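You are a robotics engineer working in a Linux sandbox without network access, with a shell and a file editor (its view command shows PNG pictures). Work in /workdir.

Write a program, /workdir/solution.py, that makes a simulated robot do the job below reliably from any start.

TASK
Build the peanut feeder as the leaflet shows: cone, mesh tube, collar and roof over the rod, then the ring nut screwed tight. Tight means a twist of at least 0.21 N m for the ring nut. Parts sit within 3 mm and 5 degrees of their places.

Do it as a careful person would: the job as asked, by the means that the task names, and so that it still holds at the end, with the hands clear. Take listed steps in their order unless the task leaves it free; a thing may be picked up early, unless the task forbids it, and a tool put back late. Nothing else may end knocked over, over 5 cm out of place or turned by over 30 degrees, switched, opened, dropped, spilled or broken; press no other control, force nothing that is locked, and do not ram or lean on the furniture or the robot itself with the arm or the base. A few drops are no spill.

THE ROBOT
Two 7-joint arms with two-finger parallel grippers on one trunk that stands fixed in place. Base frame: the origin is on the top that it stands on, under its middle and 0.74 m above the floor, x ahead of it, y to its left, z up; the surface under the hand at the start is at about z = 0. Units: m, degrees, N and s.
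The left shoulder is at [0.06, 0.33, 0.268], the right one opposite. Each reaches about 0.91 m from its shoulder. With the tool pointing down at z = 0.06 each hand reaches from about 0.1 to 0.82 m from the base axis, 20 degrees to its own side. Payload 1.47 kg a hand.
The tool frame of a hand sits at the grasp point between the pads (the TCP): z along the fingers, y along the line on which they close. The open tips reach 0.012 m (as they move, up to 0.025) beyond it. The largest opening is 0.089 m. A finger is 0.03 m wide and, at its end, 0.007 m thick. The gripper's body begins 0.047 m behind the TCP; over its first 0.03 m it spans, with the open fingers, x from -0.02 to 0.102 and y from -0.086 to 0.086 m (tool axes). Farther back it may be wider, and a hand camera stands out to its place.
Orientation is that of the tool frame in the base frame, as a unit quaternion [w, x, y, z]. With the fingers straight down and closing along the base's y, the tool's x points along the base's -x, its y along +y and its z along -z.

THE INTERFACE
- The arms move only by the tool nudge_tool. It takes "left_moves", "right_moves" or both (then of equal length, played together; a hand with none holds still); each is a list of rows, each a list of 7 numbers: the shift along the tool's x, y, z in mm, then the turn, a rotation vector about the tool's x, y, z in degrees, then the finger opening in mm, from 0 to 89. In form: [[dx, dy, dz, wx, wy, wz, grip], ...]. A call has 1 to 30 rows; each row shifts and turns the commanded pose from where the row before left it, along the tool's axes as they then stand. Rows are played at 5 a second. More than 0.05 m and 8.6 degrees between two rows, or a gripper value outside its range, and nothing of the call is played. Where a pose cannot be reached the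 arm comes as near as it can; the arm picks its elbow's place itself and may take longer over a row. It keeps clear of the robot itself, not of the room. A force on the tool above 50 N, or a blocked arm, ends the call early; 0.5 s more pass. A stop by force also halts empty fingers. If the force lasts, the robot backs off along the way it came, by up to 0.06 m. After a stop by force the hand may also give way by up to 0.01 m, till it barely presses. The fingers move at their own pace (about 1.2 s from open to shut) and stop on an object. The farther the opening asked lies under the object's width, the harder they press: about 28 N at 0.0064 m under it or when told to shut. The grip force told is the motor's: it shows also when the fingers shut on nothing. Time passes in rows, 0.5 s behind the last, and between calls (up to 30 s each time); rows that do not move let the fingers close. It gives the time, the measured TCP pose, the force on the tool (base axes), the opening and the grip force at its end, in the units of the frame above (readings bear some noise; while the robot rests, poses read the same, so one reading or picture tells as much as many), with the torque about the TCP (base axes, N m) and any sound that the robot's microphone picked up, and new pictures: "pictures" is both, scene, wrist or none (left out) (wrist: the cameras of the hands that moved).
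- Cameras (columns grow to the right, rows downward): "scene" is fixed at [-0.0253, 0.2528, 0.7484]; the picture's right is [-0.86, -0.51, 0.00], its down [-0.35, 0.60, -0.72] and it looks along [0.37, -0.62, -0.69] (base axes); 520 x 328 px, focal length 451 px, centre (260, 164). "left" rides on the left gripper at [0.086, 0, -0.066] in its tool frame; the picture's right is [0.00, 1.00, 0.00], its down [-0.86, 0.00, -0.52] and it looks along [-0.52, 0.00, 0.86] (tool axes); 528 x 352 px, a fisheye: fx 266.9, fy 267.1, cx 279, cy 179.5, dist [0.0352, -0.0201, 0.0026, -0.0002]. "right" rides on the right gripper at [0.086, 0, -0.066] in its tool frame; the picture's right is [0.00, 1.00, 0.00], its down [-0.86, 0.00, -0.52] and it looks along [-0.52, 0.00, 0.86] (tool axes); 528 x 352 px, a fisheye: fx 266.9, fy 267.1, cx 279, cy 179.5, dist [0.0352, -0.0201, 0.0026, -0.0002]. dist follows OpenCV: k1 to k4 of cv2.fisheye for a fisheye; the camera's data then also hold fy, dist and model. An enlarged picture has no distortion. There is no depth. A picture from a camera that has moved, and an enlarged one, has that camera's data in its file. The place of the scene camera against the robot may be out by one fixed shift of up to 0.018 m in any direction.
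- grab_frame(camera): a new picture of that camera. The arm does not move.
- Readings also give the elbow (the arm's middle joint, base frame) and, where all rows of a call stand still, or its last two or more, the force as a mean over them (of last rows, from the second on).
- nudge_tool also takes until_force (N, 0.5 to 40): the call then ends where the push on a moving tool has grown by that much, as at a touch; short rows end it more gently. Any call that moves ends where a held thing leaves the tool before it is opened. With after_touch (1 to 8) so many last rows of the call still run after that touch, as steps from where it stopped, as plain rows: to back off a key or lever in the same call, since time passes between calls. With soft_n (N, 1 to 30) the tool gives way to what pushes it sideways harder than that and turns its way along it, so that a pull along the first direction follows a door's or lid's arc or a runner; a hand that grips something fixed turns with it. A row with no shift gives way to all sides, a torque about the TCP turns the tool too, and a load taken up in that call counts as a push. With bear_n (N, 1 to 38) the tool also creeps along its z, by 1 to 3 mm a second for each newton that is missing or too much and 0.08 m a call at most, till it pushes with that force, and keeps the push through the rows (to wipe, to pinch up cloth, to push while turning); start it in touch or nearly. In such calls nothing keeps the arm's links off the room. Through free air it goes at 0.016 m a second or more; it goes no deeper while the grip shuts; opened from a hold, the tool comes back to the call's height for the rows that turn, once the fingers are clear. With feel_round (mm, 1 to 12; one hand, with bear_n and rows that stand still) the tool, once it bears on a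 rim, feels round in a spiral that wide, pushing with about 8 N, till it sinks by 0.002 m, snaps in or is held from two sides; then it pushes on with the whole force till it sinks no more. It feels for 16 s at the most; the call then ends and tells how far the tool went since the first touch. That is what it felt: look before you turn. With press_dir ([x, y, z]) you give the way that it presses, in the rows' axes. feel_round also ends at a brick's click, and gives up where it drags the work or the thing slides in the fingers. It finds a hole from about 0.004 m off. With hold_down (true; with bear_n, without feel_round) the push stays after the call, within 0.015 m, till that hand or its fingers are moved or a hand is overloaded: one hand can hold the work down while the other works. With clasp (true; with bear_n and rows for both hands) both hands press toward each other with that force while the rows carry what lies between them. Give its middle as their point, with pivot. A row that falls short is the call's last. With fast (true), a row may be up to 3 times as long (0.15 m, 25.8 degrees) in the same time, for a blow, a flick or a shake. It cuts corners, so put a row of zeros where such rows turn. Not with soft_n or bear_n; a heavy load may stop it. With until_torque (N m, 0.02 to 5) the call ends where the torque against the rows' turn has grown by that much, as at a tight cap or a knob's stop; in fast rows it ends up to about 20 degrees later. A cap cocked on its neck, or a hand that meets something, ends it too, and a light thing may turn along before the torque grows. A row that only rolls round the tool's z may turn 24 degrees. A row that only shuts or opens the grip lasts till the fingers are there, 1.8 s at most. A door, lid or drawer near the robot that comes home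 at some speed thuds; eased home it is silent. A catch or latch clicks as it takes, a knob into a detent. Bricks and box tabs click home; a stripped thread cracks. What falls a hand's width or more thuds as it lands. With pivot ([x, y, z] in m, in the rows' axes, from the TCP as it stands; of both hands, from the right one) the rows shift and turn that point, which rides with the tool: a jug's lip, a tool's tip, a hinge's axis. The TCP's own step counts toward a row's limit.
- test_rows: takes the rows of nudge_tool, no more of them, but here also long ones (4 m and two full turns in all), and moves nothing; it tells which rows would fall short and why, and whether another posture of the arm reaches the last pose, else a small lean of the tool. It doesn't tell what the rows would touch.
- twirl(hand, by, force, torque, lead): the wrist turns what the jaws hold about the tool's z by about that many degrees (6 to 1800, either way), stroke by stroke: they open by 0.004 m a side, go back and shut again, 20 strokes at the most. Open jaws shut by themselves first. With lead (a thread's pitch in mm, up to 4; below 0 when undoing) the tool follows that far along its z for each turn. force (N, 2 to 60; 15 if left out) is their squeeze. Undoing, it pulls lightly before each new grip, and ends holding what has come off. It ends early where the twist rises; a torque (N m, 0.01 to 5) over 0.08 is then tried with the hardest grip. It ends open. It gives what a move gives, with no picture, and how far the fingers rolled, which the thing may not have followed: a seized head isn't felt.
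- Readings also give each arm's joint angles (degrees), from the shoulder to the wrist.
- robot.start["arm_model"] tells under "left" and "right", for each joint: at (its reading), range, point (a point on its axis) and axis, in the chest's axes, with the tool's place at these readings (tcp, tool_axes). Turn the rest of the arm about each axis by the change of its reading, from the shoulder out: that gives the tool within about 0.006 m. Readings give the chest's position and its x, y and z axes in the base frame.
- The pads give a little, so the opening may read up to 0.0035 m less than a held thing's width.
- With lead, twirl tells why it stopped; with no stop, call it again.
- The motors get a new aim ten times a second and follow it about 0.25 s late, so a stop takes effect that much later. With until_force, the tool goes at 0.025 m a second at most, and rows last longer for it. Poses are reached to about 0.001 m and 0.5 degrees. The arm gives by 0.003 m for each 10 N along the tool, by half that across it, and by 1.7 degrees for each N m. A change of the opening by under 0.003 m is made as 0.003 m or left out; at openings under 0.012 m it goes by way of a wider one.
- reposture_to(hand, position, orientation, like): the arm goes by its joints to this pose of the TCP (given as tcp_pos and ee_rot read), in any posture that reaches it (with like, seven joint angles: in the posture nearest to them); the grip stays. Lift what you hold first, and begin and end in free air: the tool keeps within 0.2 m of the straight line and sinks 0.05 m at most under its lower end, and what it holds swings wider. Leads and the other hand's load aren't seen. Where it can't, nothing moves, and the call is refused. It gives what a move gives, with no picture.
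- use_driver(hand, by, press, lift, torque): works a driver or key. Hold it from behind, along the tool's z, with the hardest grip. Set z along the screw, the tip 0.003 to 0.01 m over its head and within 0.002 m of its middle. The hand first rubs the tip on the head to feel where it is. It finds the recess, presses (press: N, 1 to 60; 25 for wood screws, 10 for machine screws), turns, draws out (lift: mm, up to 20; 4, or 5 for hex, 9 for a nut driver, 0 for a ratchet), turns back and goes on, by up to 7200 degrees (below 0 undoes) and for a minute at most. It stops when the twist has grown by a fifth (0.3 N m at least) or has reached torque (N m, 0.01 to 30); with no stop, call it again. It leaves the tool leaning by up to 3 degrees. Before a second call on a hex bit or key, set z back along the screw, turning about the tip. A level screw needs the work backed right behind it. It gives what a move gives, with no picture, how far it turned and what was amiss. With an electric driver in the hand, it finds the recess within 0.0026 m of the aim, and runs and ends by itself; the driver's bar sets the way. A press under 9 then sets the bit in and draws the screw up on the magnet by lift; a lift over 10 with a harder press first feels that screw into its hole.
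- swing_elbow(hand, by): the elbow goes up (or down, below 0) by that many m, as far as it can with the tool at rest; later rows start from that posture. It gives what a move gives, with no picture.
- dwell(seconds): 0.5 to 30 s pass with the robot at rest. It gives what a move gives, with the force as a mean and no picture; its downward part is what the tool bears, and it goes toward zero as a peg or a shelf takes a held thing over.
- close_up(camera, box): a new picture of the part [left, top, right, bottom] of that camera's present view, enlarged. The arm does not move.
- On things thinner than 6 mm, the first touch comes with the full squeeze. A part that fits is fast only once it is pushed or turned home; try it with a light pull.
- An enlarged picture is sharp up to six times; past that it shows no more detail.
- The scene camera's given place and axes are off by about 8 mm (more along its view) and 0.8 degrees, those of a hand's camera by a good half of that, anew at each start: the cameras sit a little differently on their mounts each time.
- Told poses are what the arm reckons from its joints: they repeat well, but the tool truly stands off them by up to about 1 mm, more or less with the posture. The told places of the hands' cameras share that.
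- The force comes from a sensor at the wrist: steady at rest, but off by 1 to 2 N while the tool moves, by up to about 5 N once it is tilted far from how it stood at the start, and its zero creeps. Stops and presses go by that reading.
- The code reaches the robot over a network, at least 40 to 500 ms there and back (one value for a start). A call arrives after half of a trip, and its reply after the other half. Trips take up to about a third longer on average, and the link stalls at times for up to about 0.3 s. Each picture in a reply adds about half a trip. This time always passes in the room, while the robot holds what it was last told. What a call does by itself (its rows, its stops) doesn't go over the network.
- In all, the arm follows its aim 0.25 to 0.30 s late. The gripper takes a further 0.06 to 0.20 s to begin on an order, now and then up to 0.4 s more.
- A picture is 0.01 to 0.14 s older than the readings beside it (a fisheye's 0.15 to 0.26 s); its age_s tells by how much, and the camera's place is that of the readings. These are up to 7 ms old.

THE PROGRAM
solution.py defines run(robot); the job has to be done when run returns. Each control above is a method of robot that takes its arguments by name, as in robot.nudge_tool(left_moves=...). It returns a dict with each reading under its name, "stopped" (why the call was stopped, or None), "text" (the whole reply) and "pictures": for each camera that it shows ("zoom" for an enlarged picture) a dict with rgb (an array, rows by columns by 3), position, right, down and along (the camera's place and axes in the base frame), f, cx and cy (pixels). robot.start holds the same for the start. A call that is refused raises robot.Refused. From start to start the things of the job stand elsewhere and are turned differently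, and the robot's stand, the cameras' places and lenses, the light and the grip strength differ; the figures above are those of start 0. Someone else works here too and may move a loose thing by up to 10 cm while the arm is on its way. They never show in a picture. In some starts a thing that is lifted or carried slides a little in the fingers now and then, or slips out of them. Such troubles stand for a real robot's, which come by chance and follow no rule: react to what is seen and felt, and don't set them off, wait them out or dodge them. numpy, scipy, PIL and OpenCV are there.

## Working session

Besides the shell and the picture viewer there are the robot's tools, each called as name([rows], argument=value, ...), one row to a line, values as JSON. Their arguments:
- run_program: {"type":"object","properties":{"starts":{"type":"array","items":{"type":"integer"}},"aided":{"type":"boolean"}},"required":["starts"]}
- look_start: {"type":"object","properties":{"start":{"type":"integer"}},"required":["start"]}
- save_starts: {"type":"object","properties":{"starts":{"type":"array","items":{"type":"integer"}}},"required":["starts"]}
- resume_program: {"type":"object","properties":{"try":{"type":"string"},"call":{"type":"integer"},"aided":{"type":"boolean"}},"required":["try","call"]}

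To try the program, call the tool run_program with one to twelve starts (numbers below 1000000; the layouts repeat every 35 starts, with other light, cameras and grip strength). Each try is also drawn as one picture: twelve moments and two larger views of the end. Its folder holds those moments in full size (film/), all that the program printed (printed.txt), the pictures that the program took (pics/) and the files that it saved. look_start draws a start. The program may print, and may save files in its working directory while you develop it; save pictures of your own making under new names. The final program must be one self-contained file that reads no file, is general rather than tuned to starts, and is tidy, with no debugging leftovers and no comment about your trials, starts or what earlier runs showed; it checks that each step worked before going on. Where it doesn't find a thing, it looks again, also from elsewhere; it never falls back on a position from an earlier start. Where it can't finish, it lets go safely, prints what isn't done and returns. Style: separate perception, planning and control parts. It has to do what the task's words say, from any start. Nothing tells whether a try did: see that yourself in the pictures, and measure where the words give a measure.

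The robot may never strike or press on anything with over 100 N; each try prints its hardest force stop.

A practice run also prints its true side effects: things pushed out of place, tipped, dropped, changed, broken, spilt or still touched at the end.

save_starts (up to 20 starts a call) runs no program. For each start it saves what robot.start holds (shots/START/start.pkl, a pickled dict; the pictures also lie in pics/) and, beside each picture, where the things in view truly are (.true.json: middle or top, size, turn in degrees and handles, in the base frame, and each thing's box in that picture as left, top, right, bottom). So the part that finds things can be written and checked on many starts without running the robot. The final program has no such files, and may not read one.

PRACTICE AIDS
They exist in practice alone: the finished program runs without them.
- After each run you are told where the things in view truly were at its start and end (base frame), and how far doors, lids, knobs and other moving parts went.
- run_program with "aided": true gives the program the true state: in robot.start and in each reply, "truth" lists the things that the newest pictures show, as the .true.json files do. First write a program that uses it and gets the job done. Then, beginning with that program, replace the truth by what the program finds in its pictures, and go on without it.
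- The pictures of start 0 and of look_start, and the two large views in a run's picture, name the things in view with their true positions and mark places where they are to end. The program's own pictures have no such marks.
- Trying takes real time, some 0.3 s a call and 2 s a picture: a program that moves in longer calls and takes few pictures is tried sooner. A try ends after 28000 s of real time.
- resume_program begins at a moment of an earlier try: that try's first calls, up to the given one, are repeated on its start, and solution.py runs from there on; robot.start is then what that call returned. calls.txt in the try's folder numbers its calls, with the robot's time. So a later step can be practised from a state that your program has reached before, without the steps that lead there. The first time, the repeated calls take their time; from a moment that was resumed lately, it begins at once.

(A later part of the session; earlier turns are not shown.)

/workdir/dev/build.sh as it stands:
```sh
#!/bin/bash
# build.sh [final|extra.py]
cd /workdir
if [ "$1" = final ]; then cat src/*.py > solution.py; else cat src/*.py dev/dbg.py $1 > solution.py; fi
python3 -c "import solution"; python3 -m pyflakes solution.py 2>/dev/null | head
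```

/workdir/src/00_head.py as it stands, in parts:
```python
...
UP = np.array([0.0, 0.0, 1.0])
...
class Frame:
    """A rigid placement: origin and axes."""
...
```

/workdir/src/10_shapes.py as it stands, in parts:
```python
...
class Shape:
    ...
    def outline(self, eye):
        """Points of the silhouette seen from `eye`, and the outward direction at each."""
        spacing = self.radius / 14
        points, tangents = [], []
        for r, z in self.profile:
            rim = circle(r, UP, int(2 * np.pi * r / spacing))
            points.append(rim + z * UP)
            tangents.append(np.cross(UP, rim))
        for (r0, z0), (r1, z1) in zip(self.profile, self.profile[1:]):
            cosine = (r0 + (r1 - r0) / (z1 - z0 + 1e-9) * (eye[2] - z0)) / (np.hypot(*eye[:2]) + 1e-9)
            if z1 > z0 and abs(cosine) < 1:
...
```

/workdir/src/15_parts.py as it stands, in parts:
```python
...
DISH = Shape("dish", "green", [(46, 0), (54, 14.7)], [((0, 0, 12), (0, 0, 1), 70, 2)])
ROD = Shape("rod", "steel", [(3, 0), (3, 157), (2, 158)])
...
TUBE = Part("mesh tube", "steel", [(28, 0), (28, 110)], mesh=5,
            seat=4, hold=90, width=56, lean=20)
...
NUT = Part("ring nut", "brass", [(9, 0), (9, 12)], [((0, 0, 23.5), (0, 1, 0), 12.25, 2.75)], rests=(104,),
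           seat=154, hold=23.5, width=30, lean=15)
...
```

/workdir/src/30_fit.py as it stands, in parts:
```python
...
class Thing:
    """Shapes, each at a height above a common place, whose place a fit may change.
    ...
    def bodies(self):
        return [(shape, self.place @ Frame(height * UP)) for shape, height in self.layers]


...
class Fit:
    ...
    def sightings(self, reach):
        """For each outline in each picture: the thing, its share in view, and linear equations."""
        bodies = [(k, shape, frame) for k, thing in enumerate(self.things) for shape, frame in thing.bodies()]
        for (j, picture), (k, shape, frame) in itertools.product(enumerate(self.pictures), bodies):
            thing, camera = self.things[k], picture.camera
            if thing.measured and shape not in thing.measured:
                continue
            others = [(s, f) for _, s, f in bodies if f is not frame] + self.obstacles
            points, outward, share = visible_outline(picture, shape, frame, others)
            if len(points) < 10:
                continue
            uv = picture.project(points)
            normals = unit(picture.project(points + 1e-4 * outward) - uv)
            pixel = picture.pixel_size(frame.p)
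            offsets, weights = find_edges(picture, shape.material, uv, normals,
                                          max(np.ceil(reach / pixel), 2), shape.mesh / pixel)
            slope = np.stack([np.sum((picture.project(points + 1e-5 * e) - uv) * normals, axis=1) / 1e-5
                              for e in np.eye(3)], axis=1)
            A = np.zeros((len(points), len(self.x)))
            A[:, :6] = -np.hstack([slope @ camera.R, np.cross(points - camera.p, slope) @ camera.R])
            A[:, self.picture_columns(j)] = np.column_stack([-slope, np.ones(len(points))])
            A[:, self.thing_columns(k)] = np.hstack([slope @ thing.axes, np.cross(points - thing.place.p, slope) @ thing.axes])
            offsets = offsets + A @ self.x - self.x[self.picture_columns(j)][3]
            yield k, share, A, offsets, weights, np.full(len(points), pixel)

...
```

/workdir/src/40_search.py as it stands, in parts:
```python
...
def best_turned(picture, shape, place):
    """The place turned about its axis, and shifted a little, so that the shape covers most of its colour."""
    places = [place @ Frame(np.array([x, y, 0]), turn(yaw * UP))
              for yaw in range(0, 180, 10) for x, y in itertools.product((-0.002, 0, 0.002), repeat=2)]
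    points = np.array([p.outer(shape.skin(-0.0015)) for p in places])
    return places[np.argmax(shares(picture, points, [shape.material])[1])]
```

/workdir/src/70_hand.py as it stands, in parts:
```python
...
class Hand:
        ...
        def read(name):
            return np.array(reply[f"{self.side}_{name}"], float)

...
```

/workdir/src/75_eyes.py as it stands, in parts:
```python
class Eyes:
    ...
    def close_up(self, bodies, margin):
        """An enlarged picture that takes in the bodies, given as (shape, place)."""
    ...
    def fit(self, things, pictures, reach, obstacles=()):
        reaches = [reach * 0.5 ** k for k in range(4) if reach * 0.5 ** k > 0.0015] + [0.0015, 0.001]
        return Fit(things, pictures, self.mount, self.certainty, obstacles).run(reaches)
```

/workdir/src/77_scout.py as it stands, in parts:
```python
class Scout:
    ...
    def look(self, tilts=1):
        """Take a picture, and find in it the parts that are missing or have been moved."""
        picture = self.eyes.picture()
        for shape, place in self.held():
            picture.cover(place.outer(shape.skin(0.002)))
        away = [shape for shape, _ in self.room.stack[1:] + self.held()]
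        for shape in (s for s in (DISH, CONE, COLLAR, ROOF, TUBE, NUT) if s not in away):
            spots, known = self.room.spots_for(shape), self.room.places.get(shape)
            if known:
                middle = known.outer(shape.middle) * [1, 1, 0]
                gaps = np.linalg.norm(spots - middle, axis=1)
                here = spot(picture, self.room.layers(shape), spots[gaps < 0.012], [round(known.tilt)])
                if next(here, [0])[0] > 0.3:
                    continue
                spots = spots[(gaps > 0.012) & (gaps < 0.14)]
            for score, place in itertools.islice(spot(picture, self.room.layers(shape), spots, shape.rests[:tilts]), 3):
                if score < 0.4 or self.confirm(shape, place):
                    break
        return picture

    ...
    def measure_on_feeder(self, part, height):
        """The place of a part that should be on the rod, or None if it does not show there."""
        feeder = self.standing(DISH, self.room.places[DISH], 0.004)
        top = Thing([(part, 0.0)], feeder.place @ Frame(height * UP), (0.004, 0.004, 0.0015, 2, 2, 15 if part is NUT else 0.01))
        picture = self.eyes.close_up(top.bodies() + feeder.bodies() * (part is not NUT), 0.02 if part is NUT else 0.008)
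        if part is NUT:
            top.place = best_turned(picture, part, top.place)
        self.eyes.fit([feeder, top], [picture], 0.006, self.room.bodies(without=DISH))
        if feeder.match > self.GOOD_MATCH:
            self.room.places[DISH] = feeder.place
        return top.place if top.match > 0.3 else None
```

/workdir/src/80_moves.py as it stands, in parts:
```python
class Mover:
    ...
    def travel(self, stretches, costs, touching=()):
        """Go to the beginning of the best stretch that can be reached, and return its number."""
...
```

```bash
cd /workdir && cut -c1-190 runs/019_start0/dbg.txt | head -170
```

```text
[1]    nudge park_left_arm<work<run 17  t 4.1 p [437.8, -468.1, 287.6] F [-0.1, 0.0, 0.1] Tz 0.0 w 88.8  
[1] route to [260.0, -439.0, 367.0, -90.0, -31.0] cost 0.1 min 0.1 slack 47  cpu 1
[2]    nudge travel<view<survey 17  t 9.9 p [260.3, -438.8, 366.7] F [2.3, 0.0, 0.5] Tz -0.18 w 13.7  
[2] arrived; joint miss 1 [-37. -63.  21. 144.  -9.  84.  65.]
[4] fit confirm dish [375.0, -480.3, -0.0] match 0.01 view 0.89 err [192.0, -350.3, -0.0] tilt 0.0/0
[5] fit confirm collar [254.2, -484.6, 0.0] match 0.99 view 0.73 err [4.2, 0.4, 0.0] tilt 0.0/0
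[6] fit confirm roof [385.4, -498.3, 0.0] match 0.99 view 0.99 err [4.4, -0.3, 0.0] tilt 0.1/0
[6] route to [321.0, -293.0, 367.0, -0.0, -31.0] cost 0.0 min 0.0 slack 52  cpu 3
[7]    nudge travel<view<survey 16  t 16.8 p [320.1, -293.4, 367.1] F [-0.6, 0.3, -0.1] Tz -0.03 w 13.7  
[7] arrived; joint miss 0 [  8. -70.   3. 152.  -3.  67.  10.]
[9] fit confirm mesh tube [379.2, -126.8, -0.1] match 0.83 view 1.00 err [-0.9, 3.0, -0.1] tilt 0.2/0
[10] fit confirm ring nut [354.0, -381.9, 11.6] match 0.98 view 1.00 err [-1.2, 3.5, -0.2] tilt 104.4/104 yaw 63/63.0
[10] route to [280.0, -79.0, 367.0, 90.0, -31.0] cost 0.0 min 0.0 slack 43  cpu 4
[11]    nudge travel<view<survey 18  t 23.1 p [280.7, -79.0, 367.1] F [-1.9, 0.5, -1.3] Tz -0.14 w 13.7  
[11] arrived; joint miss 1 [ 55. -47. -15. 141.  13.  64. -51.]
[12] room -0.643 0.75 [([0.525, -0.215], -4), ([0.54, 0.37], 2)]
[12] route to [165.0, -498.0, 305.0, -58.0, -3.0] cost 0.9 min 0.9 slack 43  cpu 6
[13]    nudge travel<view<find 30  t 31.6 p [163.0, -497.4, 306.3] F [0.6, 0.0, 0.1] Tz 0.0 w 13.7  
[13] arrived; joint miss 1 [-18. -68. -20. 147. -20.  96.  29.]
[15] fit confirm cone [333.1, -279.8, 0.0] match 0.97 view 1.00 err [2.1, 3.2, -0.5] tilt 0.1/0
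[15] route to [82.0, -328.0, 392.0, 4.0, -15.0] cost 0.8 min 0.7 slack 44  cpu 7
[16]    nudge travel<view<find 13  t 36.5 p [82.6, -328.1, 392.6] F [-0.4, 0.0, 0.1] Tz 0.0 w 13.7  
[16] arrived; joint miss 1 [ 10. -92.   1. 136.  -1. 121.   5.]
[18] fit confirm dish [184.3, -127.9, 0.0] match 0.40 view 0.98 err [1.3, 1.9, 0.0] tilt 0.1/0
[19] fit confirm roof [345.0, -504.7, -0.0] match 0.01 view 0.73 err [-36.0, -6.7, -0.0] tilt 0.0/0
[20] fit confirm ring nut [306.6, -269.6, 11.6] match 0.12 view 0.71 err [-55.5, 108.3, -0.1] tilt 104.0/104 yaw 31/63.0
[21] fit confirm ring nut [315.1, -278.2, 11.6] match 0.11 view 0.72 err [-48.6, 132.9, -0.1] tilt 104.0/104 yaw 154/63.0
[21] route to [169.0, -139.0, 355.0, 60.0, -3.0] cost 1.2 min 1.2 slack 41  cpu 9
[22]    nudge travel<view<find 14  t 43.2 p [169.2, -138.9, 354.7] F [0.1, -0.1, -0.1] Tz -0.01 w 13.7  
[22] arrived; joint miss 0 [ 33. -55.  14. 137.  12.  95. -18.]
[24] fit confirm dish [181.1, -130.1, 0.0] match 0.53 view 1.00 err [-1.9, -0.1, 0.0] tilt 0.0/0
[24] route to [307.0, -207.0, 212.0, 149.0, -30.0] cost 0.0 min 0.0 slack 49  cpu 11
[25]    nudge travel<view<view_feeder 20  t 49.9 p [307.9, -207.1, 211.9] F [0.2, -0.1, -0.8] Tz 0.0 w 13.7  
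[25] arrived; joint miss 4 [  45.  -24.  -32.  140.   10.   80. -135.]
[26] fit confirm dish [185.6, -132.0, 0.0] match 0.46 view 0.97 err [2.7, -2.0, 0.0] tilt 0.1/0
[26] route to [173.0, -151.0, 257.0, 58.0, 0.0] cost 0.2 min 0.2 slack 39  cpu 12
[27]    nudge travel<view<view_feeder 22  t 56.6 p [173.0, -152.1, 257.3] F [0.1, -0.1, 0.2] Tz 0.0 w 13.7  
[27] arrived; joint miss 1 [ 35. -59.  15. 154.  13.  84. -16.]
[28] fit confirm dish [182.6, -131.3, 0.0] match 0.57 view 0.99 err [-0.3, -1.3, 0.0] tilt 0.1/0
[28] route to [258.0, -178.0, 243.0, -32.0, 25.0] cost 0.0 min 0.0 slack 40  cpu 13
[29]    nudge travel<view<view_feeder 17  t 62.3 p [258.9, -176.3, 242.5] F [0.2, 0.2, -0.9] Tz 0.02 w 13.7  
[29] arrived; joint miss 1 [  2. -34.  14. 144.  25.  89.  39.]
[30] fit confirm dish [182.9, -127.6, 0.1] match 0.61 view 0.98 err [0.0, 2.4, 0.1] tilt 0.1/0
[30] fit calibrate dish [183.8, -130.2, 0.1] match 0.54 view 0.99 err [0.8, -0.1, 0.1] tilt 0.1/0
[30] mount [0.6, -3.9, -0.6] [-0.35  0.3  -0.16] sd [0.27 0.34 0.37 0.03 0.05 0.09]
[30] fit calibrate collar [250.6, -484.6, 0.4] match 0.97 view 0.79 err [0.6, 0.4, 0.4] tilt 0.0/0
[30] fit calibrate roof [382.6, -497.7, 0.1] match 0.97 view 0.99 err [1.6, 0.3, 0.1] tilt 0.1/0
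[30] fit calibrate mesh tube [381.4, -126.8, -0.5] match 0.70 view 1.00 err [1.6, 3.2, -0.5] tilt 0.2/0
[30] fit calibrate ring nut [354.6, -385.3, 11.9] match 0.98 view 1.00 err [-0.5, 0.2, -0.0] tilt 104.5/104 yaw 63/63.0
[30] fit calibrate cone [332.6, -282.3, 0.1] match 0.97 view 1.00 err [1.6, 0.7, -0.4] tilt 0.1/0
[30] fit calibrate dish [183.7, -129.8, -0.1] match 0.61 view 0.99 err [0.9, 0.1, -0.1] tilt 0.1/0
[30] room -0.648 0.745 [([0.53, -0.215], -3), ([0.535, 0.365], 2)]
[30] route to [364.0, -401.0, 197.0, -75.0, 35.0] cost 0.0 min 0.0 slack 43  cpu 20
[31]    nudge travel<hover_over<pick 13  t 72.2 p [363.9, -401.6, 197.6] F [-1.3, 0.6, -1.3] Tz -0.09 w 37.6  
[31] arrived; joint miss 0 [-20.  -9. -10. 134.  23.  82.  36.]
[33]    nudge go<pick<add 5 {'until_force': 10} t 78.9 p [343.3, -323.7, 83.2] F [-1.1, 0.4, -1.5] Tz -0.07 w 37.6  
[34] fit confirm cone [332.6, -282.3, 0.1] match 0.00 view 1.00 err [72.6, -12.3, -0.4] tilt 0.1/0
[34] PRINT Trying again to put on the cone: the cone is not where it was.
[35]    nudge rise<travel<view 7  t 81.5 p [342.3, -324.0, 196.1] F [-1.3, 0.4, -1.7] Tz -0.1 w 37.6  
[35] route to [241.0, -296.0, 293.0, 10.0, -15.0] cost 0.0 min 0.0 slack 58  cpu 21
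[36]    nudge travel<view<find 18  t 86.2 p [242.0, -295.7, 293.5] F [-0.1, 0.3, -0.2] Tz -0.01 w 37.6  
[36] arrived; joint miss 1 [ 10. -78.   1. 159.   1.  85.   0.]
[38] fit confirm cone [260.3, -269.5, 0.0] match 1.00 view 1.00 err [0.3, 0.5, -0.5] tilt 0.0/0
[38] route to [383.0, -270.0, 197.0, -0.0, 35.0] cost 0.0 min 0.0 slack 58  cpu 25
[39]    nudge travel<hover_over<pick 11  t 93.5 p [383.4, -269.9, 197.0] F [1.5, 0.0, -1.0] Tz 0.0 w 37.6  
[39] arrived; joint miss 0 [  6.   4.   1. 118.   4.  93.   7.]
[41]    nudge go<pick<add 5 {'until_force': 10} t 100.3 p [302.1, -268.6, 83.4] F [1.4, 0.0, -0.8] Tz 0.02 w 37.6  
[42] fit confirm cone [260.9, -269.5, -0.0] match 0.97 view 1.00 err [0.9, 0.5, -0.5] tilt 0.1/0
[43]    nudge go<pick<add 1  t 101.6 p [292.5, -270.0, 66.6] F [1.4, -0.1, -0.9] Tz -0.01 w 37.6  
[44]    nudge go<pick<add 7 {'until_force': 8} t 103.6 p [275.7, -268.7, 41.9] F [1.5, -0.1, -1.0] Tz -0.02 w 37.6  
[45]    nudge pick<add<<lambda> 1  t 104.5 p [274.7, -269.4, 42.1] F [1.4, -0.3, -1.0] Tz -0.02 w 37.6  
[46]    nudge set_fingers<pick<add 1  t 106.2 p [275.4, -270.1, 42.2] F [1.4, -0.3, -1.0] Tz -0.02 w 17.2  
[47]    nudge rise<pick<add 10  t 109.0 p [274.2, -269.8, 214.7] F [1.3, 0.1, -1.6] Tz 0.01 w 17.2  
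[47] route to [296.0, -192.0, 226.0, -30.0, 35.0] cost 0.0 min 0.0 slack 66  cpu 27
[48]    nudge travel<view<view_feeder 8  t 112.7 p [295.6, -191.7, 224.8] F [0.1, 0.1, -1.5] Tz 0.01 w 16.8  
[48] arrived; joint miss 0 [  6. -18.   4. 137.  23.  89.  34.]
[50] fit confirm dish [183.7, -129.8, -0.2] match 0.60 view 0.98 err [0.9, 0.2, -0.2] tilt 0.2/0
[50] route to [196.0, -137.0, 215.0, -30.0, 35.0] cost 0.0 min 0.0 slack 19  cpu 28
[51]    nudge travel<thread<add 7  t 116.9 p [196.0, -136.6, 214.0] F [0.2, 0.2, -1.5] Tz 0.03 w 16.8  
[51] arrived; joint miss 0 [ 12. -35.  12. 152.  33.  88.  42.]
[52]    nudge go<thread<add 1  t 117.8 p [196.7, -138.2, 220.8] F [0.2, 0.1, -1.6] Tz 0.01 w 16.8  
[53] fit measure_over_rod cone [184.4, -130.4, 178.4] match 0.92 view 0.61 err [1.6, -0.5, -0.1] tilt 0.9/1
[53] fit measure_over_rod cone [184.3, -130.4, 178.5] match 0.92 view 0.61 err [1.5, -0.5, -0.0] tilt 0.9/1
[53] fit measure_over_rod dish [184.2, -129.6, -0.4] match 0.76 view 0.36 err [1.3, -0.0, -0.4] tilt 0.3/0
[54]    nudge go<thread<add 1  t 119.5 p [197.0, -138.0, 206.0] F [0.3, -0.1, -1.3] Tz 0.01 w 16.8  
[55]    nudge thread<add<<lambda> 1  t 120.3 p [196.1, -136.9, 204.6] F [0.4, 0.1, -1.3] Tz 0.02 w 16.8  
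[56]    nudge lower<thread<add 12 {'until_force': 7} t 123.4 p [195.8, -138.4, 188.3] F [-0.2, 0.1, -1.5] Tz -0.01 w 16.8  
[57]    nudge lower<thread<add 27 {'until_force': 7} t 129.5 p [196.3, -138.5, 54.4] F [0.2, 0.2, -1.2] Tz 0.03 w 16.8  
[58]    nudge lower<thread<add 9 {'until_force': 7} t 132.0 p [197.0, -138.5, 46.4] F [-0.1, -0.3, -0.7] Tz 0.03 w 16.8 stopped in row 9 (right hand): the force on the tool changed by as muc
[59]    nudge set_fingers<release<thread 1  t 133.7 p [197.0, -138.5, 46.3] F [0.1, 0.2, -1.3] Tz 0.02 w 32.8  
[60]    nudge rise<travel<view 8  t 136.1 p [196.1, -138.1, 196.9] F [0.0, 0.0, -1.5] Tz 0.0 w 32.8  
[60] route to [145.0, -104.0, 255.0, -30.0, -5.0] cost 0.0 min 0.0 slack 39  cpu 29
[61]    nudge travel<view<view_feeder 9  t 138.9 p [145.8, -104.3, 254.2] F [0.5, -0.1, 0.0] Tz 0.0 w 32.8  
[61] arrived; joint miss 0 [ 20. -63.  36. 149.  27.  87.  69.]
[62] fit measure_on_feeder dish [183.9, -130.4, 0.0] match 0.36 view 1.00 err [1.3, 0.3, 0.0] tilt 0.3/0
[62] fit measure_on_feeder cone [184.2, -129.6, 3.6] match 0.00 view 0.00 err [0.2, 1.3, -0.9] tilt 0.3/0
[62] PRINT Trying again to put on the cone: the cone is not where it was.
[62] route to [170.0, -147.0, 356.0, 58.0, -3.0] cost 1.2 min 1.2 slack 41  cpu 31
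[63]    nudge travel<view<find 16  t 144.4 p [170.8, -146.5, 356.1] F [0.0, -0.2, -0.3] Tz -0.01 w 32.8  
[63] arrived; joint miss 0 [ 46. -54.   6. 137.   6.  94.  -8.]
[64] route to [167.0, -141.0, 356.0, 60.0, -3.0] cost 1.2 min 1.1 slack 47  cpu 31
[65]    nudge travel<view<find 4  t 146.7 p [166.4, -141.0, 356.0] F [0.2, -0.1, 0.2] Tz 0.01 w 32.8  
[65] arrived; joint miss 0 [ 47. -54.   7. 137.   6.  94.  -8.]
[66] route to [84.0, -326.0, 343.0, 2.0, -15.0] cost 0.6 min 0.6 slack 32  cpu 32
[67]    nudge travel<view<find 18  t 151.9 p [118.2, -321.3, 343.2] F [-0.1, 0.2, 0.0] Tz 0.01 w 32.8  
[67] route to [81.0, -326.0, 393.0, 2.0, -15.0] cost 0.8 min 0.8 slack 44  cpu 33
[68]    nudge travel<view<find 5  t 154.0 p [80.8, -326.5, 393.2] F [-0.3, 0.0, -0.3] Tz -0.01 w 32.8  
[68] arrived; joint miss 0 [ 17. -92.   2. 135.  -2. 122.  14.]
[70] fit confirm roof [340.2, -514.7, 0.0] match 0.02 view 0.74 err [-40.8, -16.7, 0.0] tilt 0.0/0
[70] route to [152.0, -8.0, 293.0, 74.0, -15.0] cost 0.0 min 0.0 slack 56  cpu 33
[71]    nudge travel<view<find 26  t 161.2 p [151.5, -8.3, 293.4] F [-0.9, 0.1, -0.7] Tz -0.03 w 32.8  
[71] arrived; joint miss 0 [ 55. -43.  15. 145.  13.  62. -11.]
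[72] route to [338.0, -167.0, 293.0, 30.0, -15.0] cost 0.0 min 0.0 slack 66  cpu 34
[73]    nudge travel<view<find 13  t 165.2 p [337.9, -167.9, 293.1] F [-0.8, 0.0, -0.2] Tz -0.02 w 32.8  
[73] arrived; joint miss 0 [ 30. -44.   1. 147.   0.  62.   0.]
[74] route to [327.0, -324.0, 293.0, 1.0, -15.0] cost 0.0 min 0.0 slack 66  cpu 35
[75]    nudge travel<view<find 8  t 168.4 p [327.8, -323.8, 292.7] F [0.1, 0.1, -0.1] Tz -0.01 w 32.8  
[75] arrived; joint miss 1 [ 11. -58.  -7. 153.  -7.  69.   7.]
[76] route to [357.0, 12.0, 293.0, 49.0, -15.0] cost 0.0 min 0.0 slack 66  cpu 35
[77]    nudge travel<view<find 16  t 173.2 p [358.1, 11.9, 292.2] F [-0.7, 0.0, -0.3] Tz -0.01 w 32.8  
[77] arrived; joint miss 1 [ 38. -16.  10. 128.   3.  54.  -2.]
[78] route to [167.0, -501.0, 306.0, -59.0, -3.0] cost 0.8 min 0.8 slack 45  cpu 36
[79]    nudge travel<view<find 30  t 180.9 p [169.3, -501.7, 307.3] F [0.3, -0.1, 0.0] Tz 0.01 w 32.8  
[79] arrived; joint miss 1 [-21. -64. -19. 146. -18.  94.  27.]
[80] route to [340.0, -481.0, 293.0, -29.0, -15.0] cost 0.0 min 0.0 slack 44  cpu 37
[81]    nudge travel<view<find 9  t 184.1 p [340.3, -480.9, 293.5] F [0.4, -0.1, 0.1] Tz 0.0 w 32.8  
[81] arrived; joint miss 0 [ -2. -48. -19. 147. -19.  65.  17.]
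[82] route to [269.0, -166.0, 293.0, 158.0, -15.0] cost 0.4 min 0.1 slack 47  cpu 37
[83]    nudge travel<view<find 30  t 192.0 p [316.2, -130.1, 294.0] F [-1.4, -0.3, -0.9] Tz -0.04 w 32.8  
[84]    nudge travel<view<find 8  t 194.3 p [270.5, -165.2, 293.1] F [0.1, -0.2, -0.4] Tz -0.02 w 32.8  
[84] arrived; joint miss 1 [  68.  -41.  -30.  136.   -5.   87. -112.]
[86] fit confirm roof [333.1, -471.3, 0.0] match 0.01 view 0.68 err [-47.9, 26.7, 0.0] tilt 0.0/0
[86] route to [266.0, -157.0, 293.0, 160.0, -15.0] cost 0.4 min 0.1 slack 49  cpu 38
[87]    nudge travel<view<find 4  t 197.0 p [265.7, -156.7, 293.4] F [0.1, -0.3, -0.3] Tz 0.0 w 32.8  
[87] arrived; joint miss 0 [  69.  -41.  -29.  136.   -5.   86. -112.]
[89] fit confirm roof [339.7, -496.1, 0.0] match 0.01 view 0.74 err [-41.3, 1.9, 0.0] tilt 0.0/0
[89] route to [165.0, -417.0, 293.0, 82.0, -15.0] cost 0.0 min 0.0 slack 54 SWING cpu 39
[90]    repos swing_through<travel<view 0  t 199.7 p [265.6, -156.7, 293.4] F [0.2, -0.5, -0.5] Tz 0.0 w 32.8  
[91]    repos swing_through<travel<view 0  t 200.9 p [265.4, -157.0, 293.2] F [0.1, -0.2, -0.3] Tz -0.01 w 32.8  
[92]    repos swing_through<travel<view 0  t 202.0 p [265.5, -157.0, 293.3] F [0.1, -0.2, -0.5] Tz 0.0 w 32.8  
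[93]    nudge travel<view<find 16  t 205.9 p [165.2, -416.1, 293.2] F [-0.8, 0.0, -0.6] Tz -0.03 w 32.8  
[93] arrived; joint miss 0 [ -15.  -70.  -22.  150.   -6.  103. -105.]
[94] route to [262.0, 37.0, 293.0, 154.0, -15.0] cost 0.0 min 0.0 slack 54  cpu 40
[95]    nudge travel<view<find 27  t 213.0 p [260.2, 36.7, 293.3] F [0.3, -0.3, -0.4] Tz 0.0 w 32.8  
[95] arrived; joint miss 1 [  39.  -10.   13.  117.   17.   77. -106.]
[96] route to [449.0, -211.0, 293.0, 110.0, -15.0] cost 0.0 min 0.0 slack 66  cpu 41
[97]    nudge travel<view<find 15  t 217.7 p [448.8, -210.8, 292.8] F [-0.9, 0.1, -0.6] Tz -0.03 w 32.8  
[97] arrived; joint miss 0 [  18.  -12.   -8.  120.   14.   75. -104.]
[98] route to [403.0, -416.0, 293.0, 81.0, -15.0] cost 0.0 min 0.0 slack 66  cpu 42
[99]    nudge travel<view<find 11  t 221.7 p [402.2, -415.5, 294.1] F [-1.2, 0.0, -0.6] Tz -0.05 w 32.8  
[99] arrived; joint miss 0 [   2.  -24.  -21.  129.    6.   76. -100.]
[100] route to [476.0, 6.0, 293.0, 129.0, -15.0] cost 0.0 min 0.0 slack 66  cpu 43
[101]    nudge travel<view<find 19  t 227.1 p [474.2, 6.2, 291.4] F [-0.5, -0.4, -0.6] Tz -0.03 w 32.8  
[101] arrived; joint miss 1 [ 29.  12.   4.  93.  14.  78. -99.]
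[102] route to [151.0, -536.0, 306.0, 21.0, -3.0] cost 0.8 min 0.8 slack 34  cpu 44
[103]    nudge travel<view<find 30  t 234.9 p [254.3, -536.4, 300.4] F [-0.5, -0.6, -0.1] Tz 0.01 w 32.8  
[104]    nudge travel<view<find 7  t 237.0 p [151.8, -536.9, 307.8] F [-0.3, -0.5, -0.1] Tz 0.02 w 32.8  
[104] arrived; joint miss 1 [-27. -59. -24. 143. -18.  92. -63.]
[105] route to [328.0, -543.0, 293.0, 11.0, -15.0] cost 0.9 min 0.9 slack 33  cpu 44
[106]    nudge travel<view<find 9  t 240.5 p [329.1, -543.7, 292.5] F [-0.8, -0.3, -0.4] Tz 0.01 w 32.8  
[106] arrived; joint miss 0 [-18. -37. -22. 140.  -2.  66. -48.]
[107] PRINT Stopped: the cone is nowhere to be seen. Not done: put on the cone, put on the mesh tube, put on the collar, put on the roof, put on the ring nut, tighten the nut.
[108]    nudge leave<run<run 2  t 242.2 p [328.0, -543.7, 342.6] F [-0.8, -0.2, -0.3] Tz 0.01 w 32.8  
[108] cpu 45
```

```bash
cd /workdir && python3 dev/vf.py 019 0 12
```

```text
(no output)
```

View /workdir/dev/a.png

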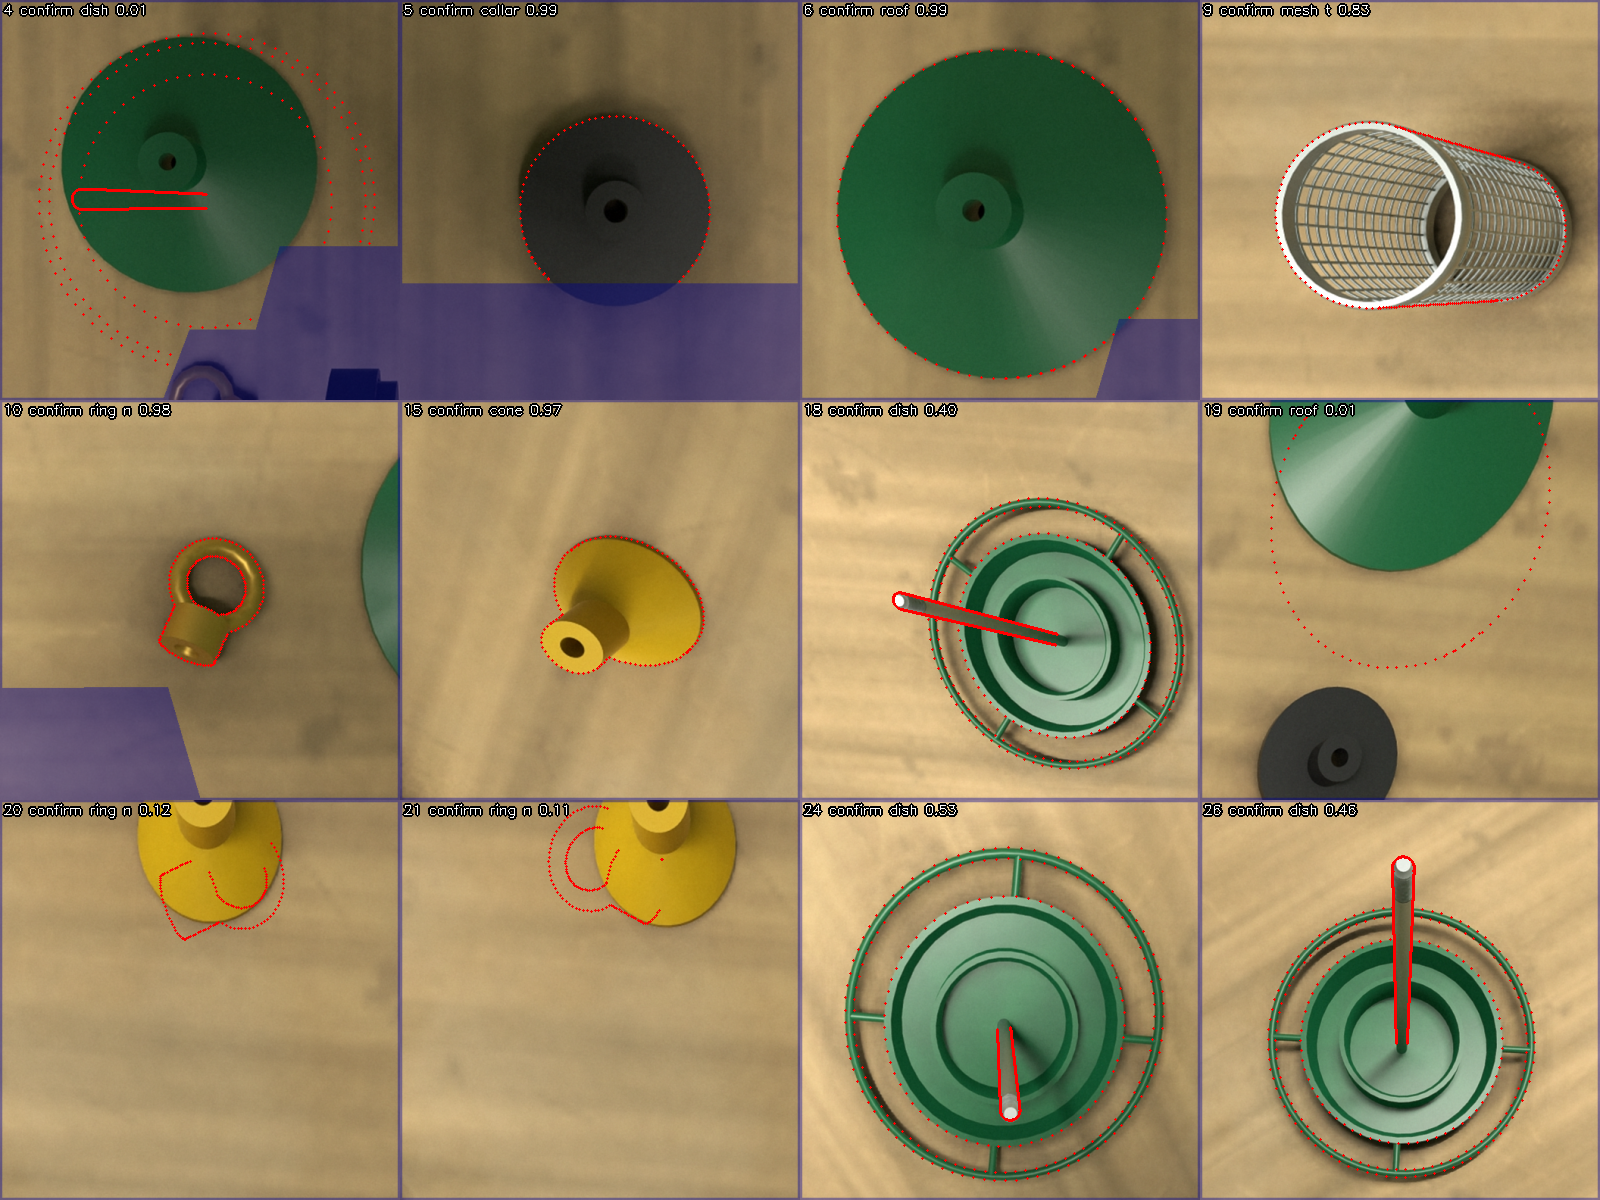

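```bash
cd /workdir && python3 dev/vf.py 019 c42,53,62
```

```text
(no output)
```

View /workdir/dev/a.png

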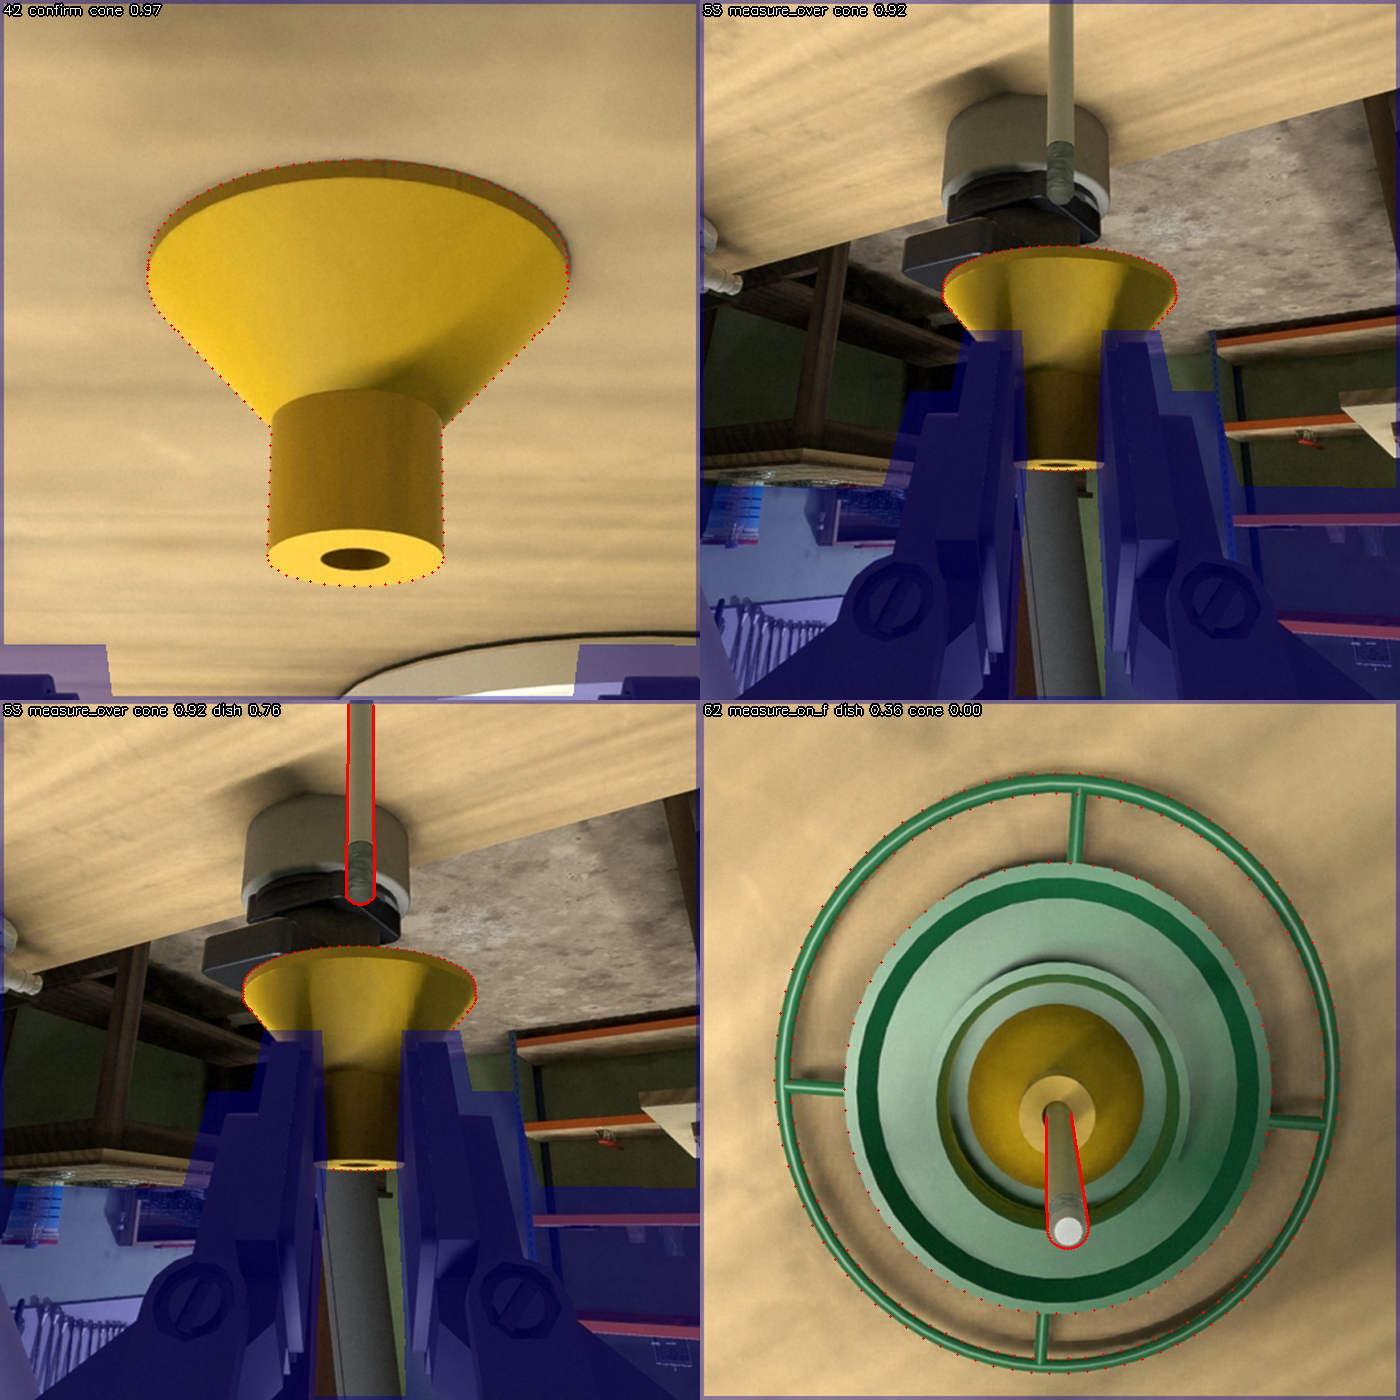

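```bash
cd /workdir && python3 - <<'E'
import re
def sub(f,a,b):
    s=open(f).read(); assert s.count(a)==1,(f,a,s.count(a)); open(f,'w').write(s.replace(a,b))
sub('src/10_shapes.py','spacing = self.radius / 14','spacing = max(self.radius / 14, 0.001)')
sub('src/30_fit.py','''        """For each outline in each picture: the thing, its share in view, and linear equations."""''','''        """For each outline in each picture: the thing it vouches for, its share in view, and linear equations."""''')
sub('src/30_fit.py','yield k, share, A,','yield -1 if shape is ROD else k, share, A,')
sub('src/77_scout.py','''        top = Thing([(part, 0.0)], feeder.place @ Frame(height * UP), (0.004, 0.004, 0.0015, 2, 2, 15 if part is NUT else 0.01))
        picture = self.eyes.close_up(top.bodies() + feeder.bodies() * (part is not NUT), 0.02 if part is NUT else 0.008)
        if part is NUT:
            top.place = best_turned(picture, part, top.place)
        self.eyes.fit([feeder, top], [picture], 0.006, self.room.bodies(without=DISH))
        if feeder.match > self.GOOD_MATCH:
            self.room.places[DISH] = feeder.place
''','''        seated, loose = [(part, feeder.place @ Frame(height * UP))], self.room.bodies(without=DISH)
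        picture = self.eyes.close_up(seated + feeder.bodies(), 0.008)
        self.eyes.fit([feeder], [picture], 0.006, seated + loose)
        if feeder.match > self.GOOD_MATCH:
            self.room.places[DISH] = feeder.place
        top = Thing([(part, 0.0)], self.room.places[DISH] @ Frame(height * UP),
                    (0.004, 0.004, 0.0015, 2, 2, 15 if part is NUT else 0.01))
        if part is NUT:
            picture = self.eyes.close_up(top.bodies(), 0.01)
            top.place = best_turned(picture, part, top.place)
        self.eyes.fit([top], [picture], 0.005, feeder.bodies()[1:] + loose)
''')
sub('src/77_scout.py','if score < 0.4 or self.confirm','if score < (0.55 if known and shape is not TUBE else 0.4) or self.confirm')
E
bash dev/build.sh
cat > dev/ed.py <<'E'
def sub(f,a,b):
    f='/workdir/src/'+f if not f.startswith(('/','src','dev')) else f
    s=open(f).read(); assert s.count(a)==1,(f,a,s.count(a)); open(f,'w').write(s.replace(a,b))
E
cat > dev/sh.sh <<'E'
#!/bin/bash
# sh.sh RUN from to : compact dbg
d=$(ls -d /workdir/runs/$1* | tail -1)
awk -F'[][]' -v a=${2:-0} -v b=${3:-9999} '($2+0>=a && $2+0<=b) || $0 !~ /^\[/' $d/dbg.txt | grep -v -E "arrived; joint miss [0-3] |nudge travel.*w [0-9.]+ +$" | sed -E "s/ +/ /g; s/'until_force': /uf/; s/stopped in row ([0-9]+) \(right hand\): /STOP\1 /; s/<<lambda>//; s/nudge //; s/, /,/g; s/the force on the tool changed by as much as asked.*/touch/" | cut -c1-${4:-170}
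E
chmod +x dev/sh.sh
```

```text
(no output)
```

run_program(starts=[0], aided=true)

```text
start 0: the program ran to its end; ended at 618 s after 316 calls; force stops 0; side effects: none; picture: runs/020_start0/film.png
truly, at the start (base frame, m): feeder dish middle [0.183, -0.13, 0.079], turned 11.0 degrees; feeder cone middle [0.331, -0.283, 0.017], turned 124.0 degrees; mesh tube middle [0.38, -0.13, 0.055], turned 133.0 degrees; tube collar middle [0.25, -0.485, 0.012], turned 93.0 degrees; feeder roof middle [0.381, -0.498, 0.018], turned -177.0 degrees; ring nut middle [0.372, -0.394, 0.007], turned 63.0 degrees; peanut feeder leaflet middle [0.628, -0.221, 0.133], turned -95.0 degrees; bending jig leaflet middle [0.639, 0.35, 0.133], turned -90.0 degrees
truly, at the end (base frame, m): feeder dish middle [0.192, -0.121, 0.079], turned -83.0 degrees; feeder cone middle [0.192, -0.12, 0.021], turned 93.0 degrees; mesh tube middle [0.193, -0.121, 0.059], turned -39.0 degrees; tube collar middle [0.192, -0.121, 0.118], turned 14.0 degrees; feeder roof middle [0.192, -0.121, 0.132], turned 76.0 degrees; ring nut middle [0.192, -0.121, 0.17], turned 136.0 degrees; bending pin middle [0.315, 0.458, 0.028], turned -90.0 degrees; brass roller middle [0.385, 0.486, 0.028], turned -90.0 degrees; bending pin middle [0.315, 0.508, 0.028], turned -90.0 degrees; brass roller middle [0.45, 0.486, 0.028], turned -90.0 degrees; bending jig leaflet middle [0.639, 0.35, 0.133], turned -90.0 degrees; wire guide middle [0.36, 0.605, 0.025], turned -90.0 degrees; stop block middle [0.3, 0.605, 0.025], turned -90.0 degrees; bow former middle [0.435, 0.61, 0.028], turned -90.0 degrees
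Trying again to put on the mesh tube: the mesh tube did not come to rest on its seat (+4.8 mm).
Trying again to put on the mesh tube: the mesh tube did not come to rest on its seat (+18.8 mm).
Trying again to put on the mesh tube: the mesh tube did not come to rest on its seat (+14.2 mm).
Trying again to put on the mesh tube: the mesh tube did not come to rest on its seat (+13.4 mm).
Trying again to put on the roof: the roof slipped out of the fingers.
The feeder is built; the nut was tightened with 0.44 N m.
```

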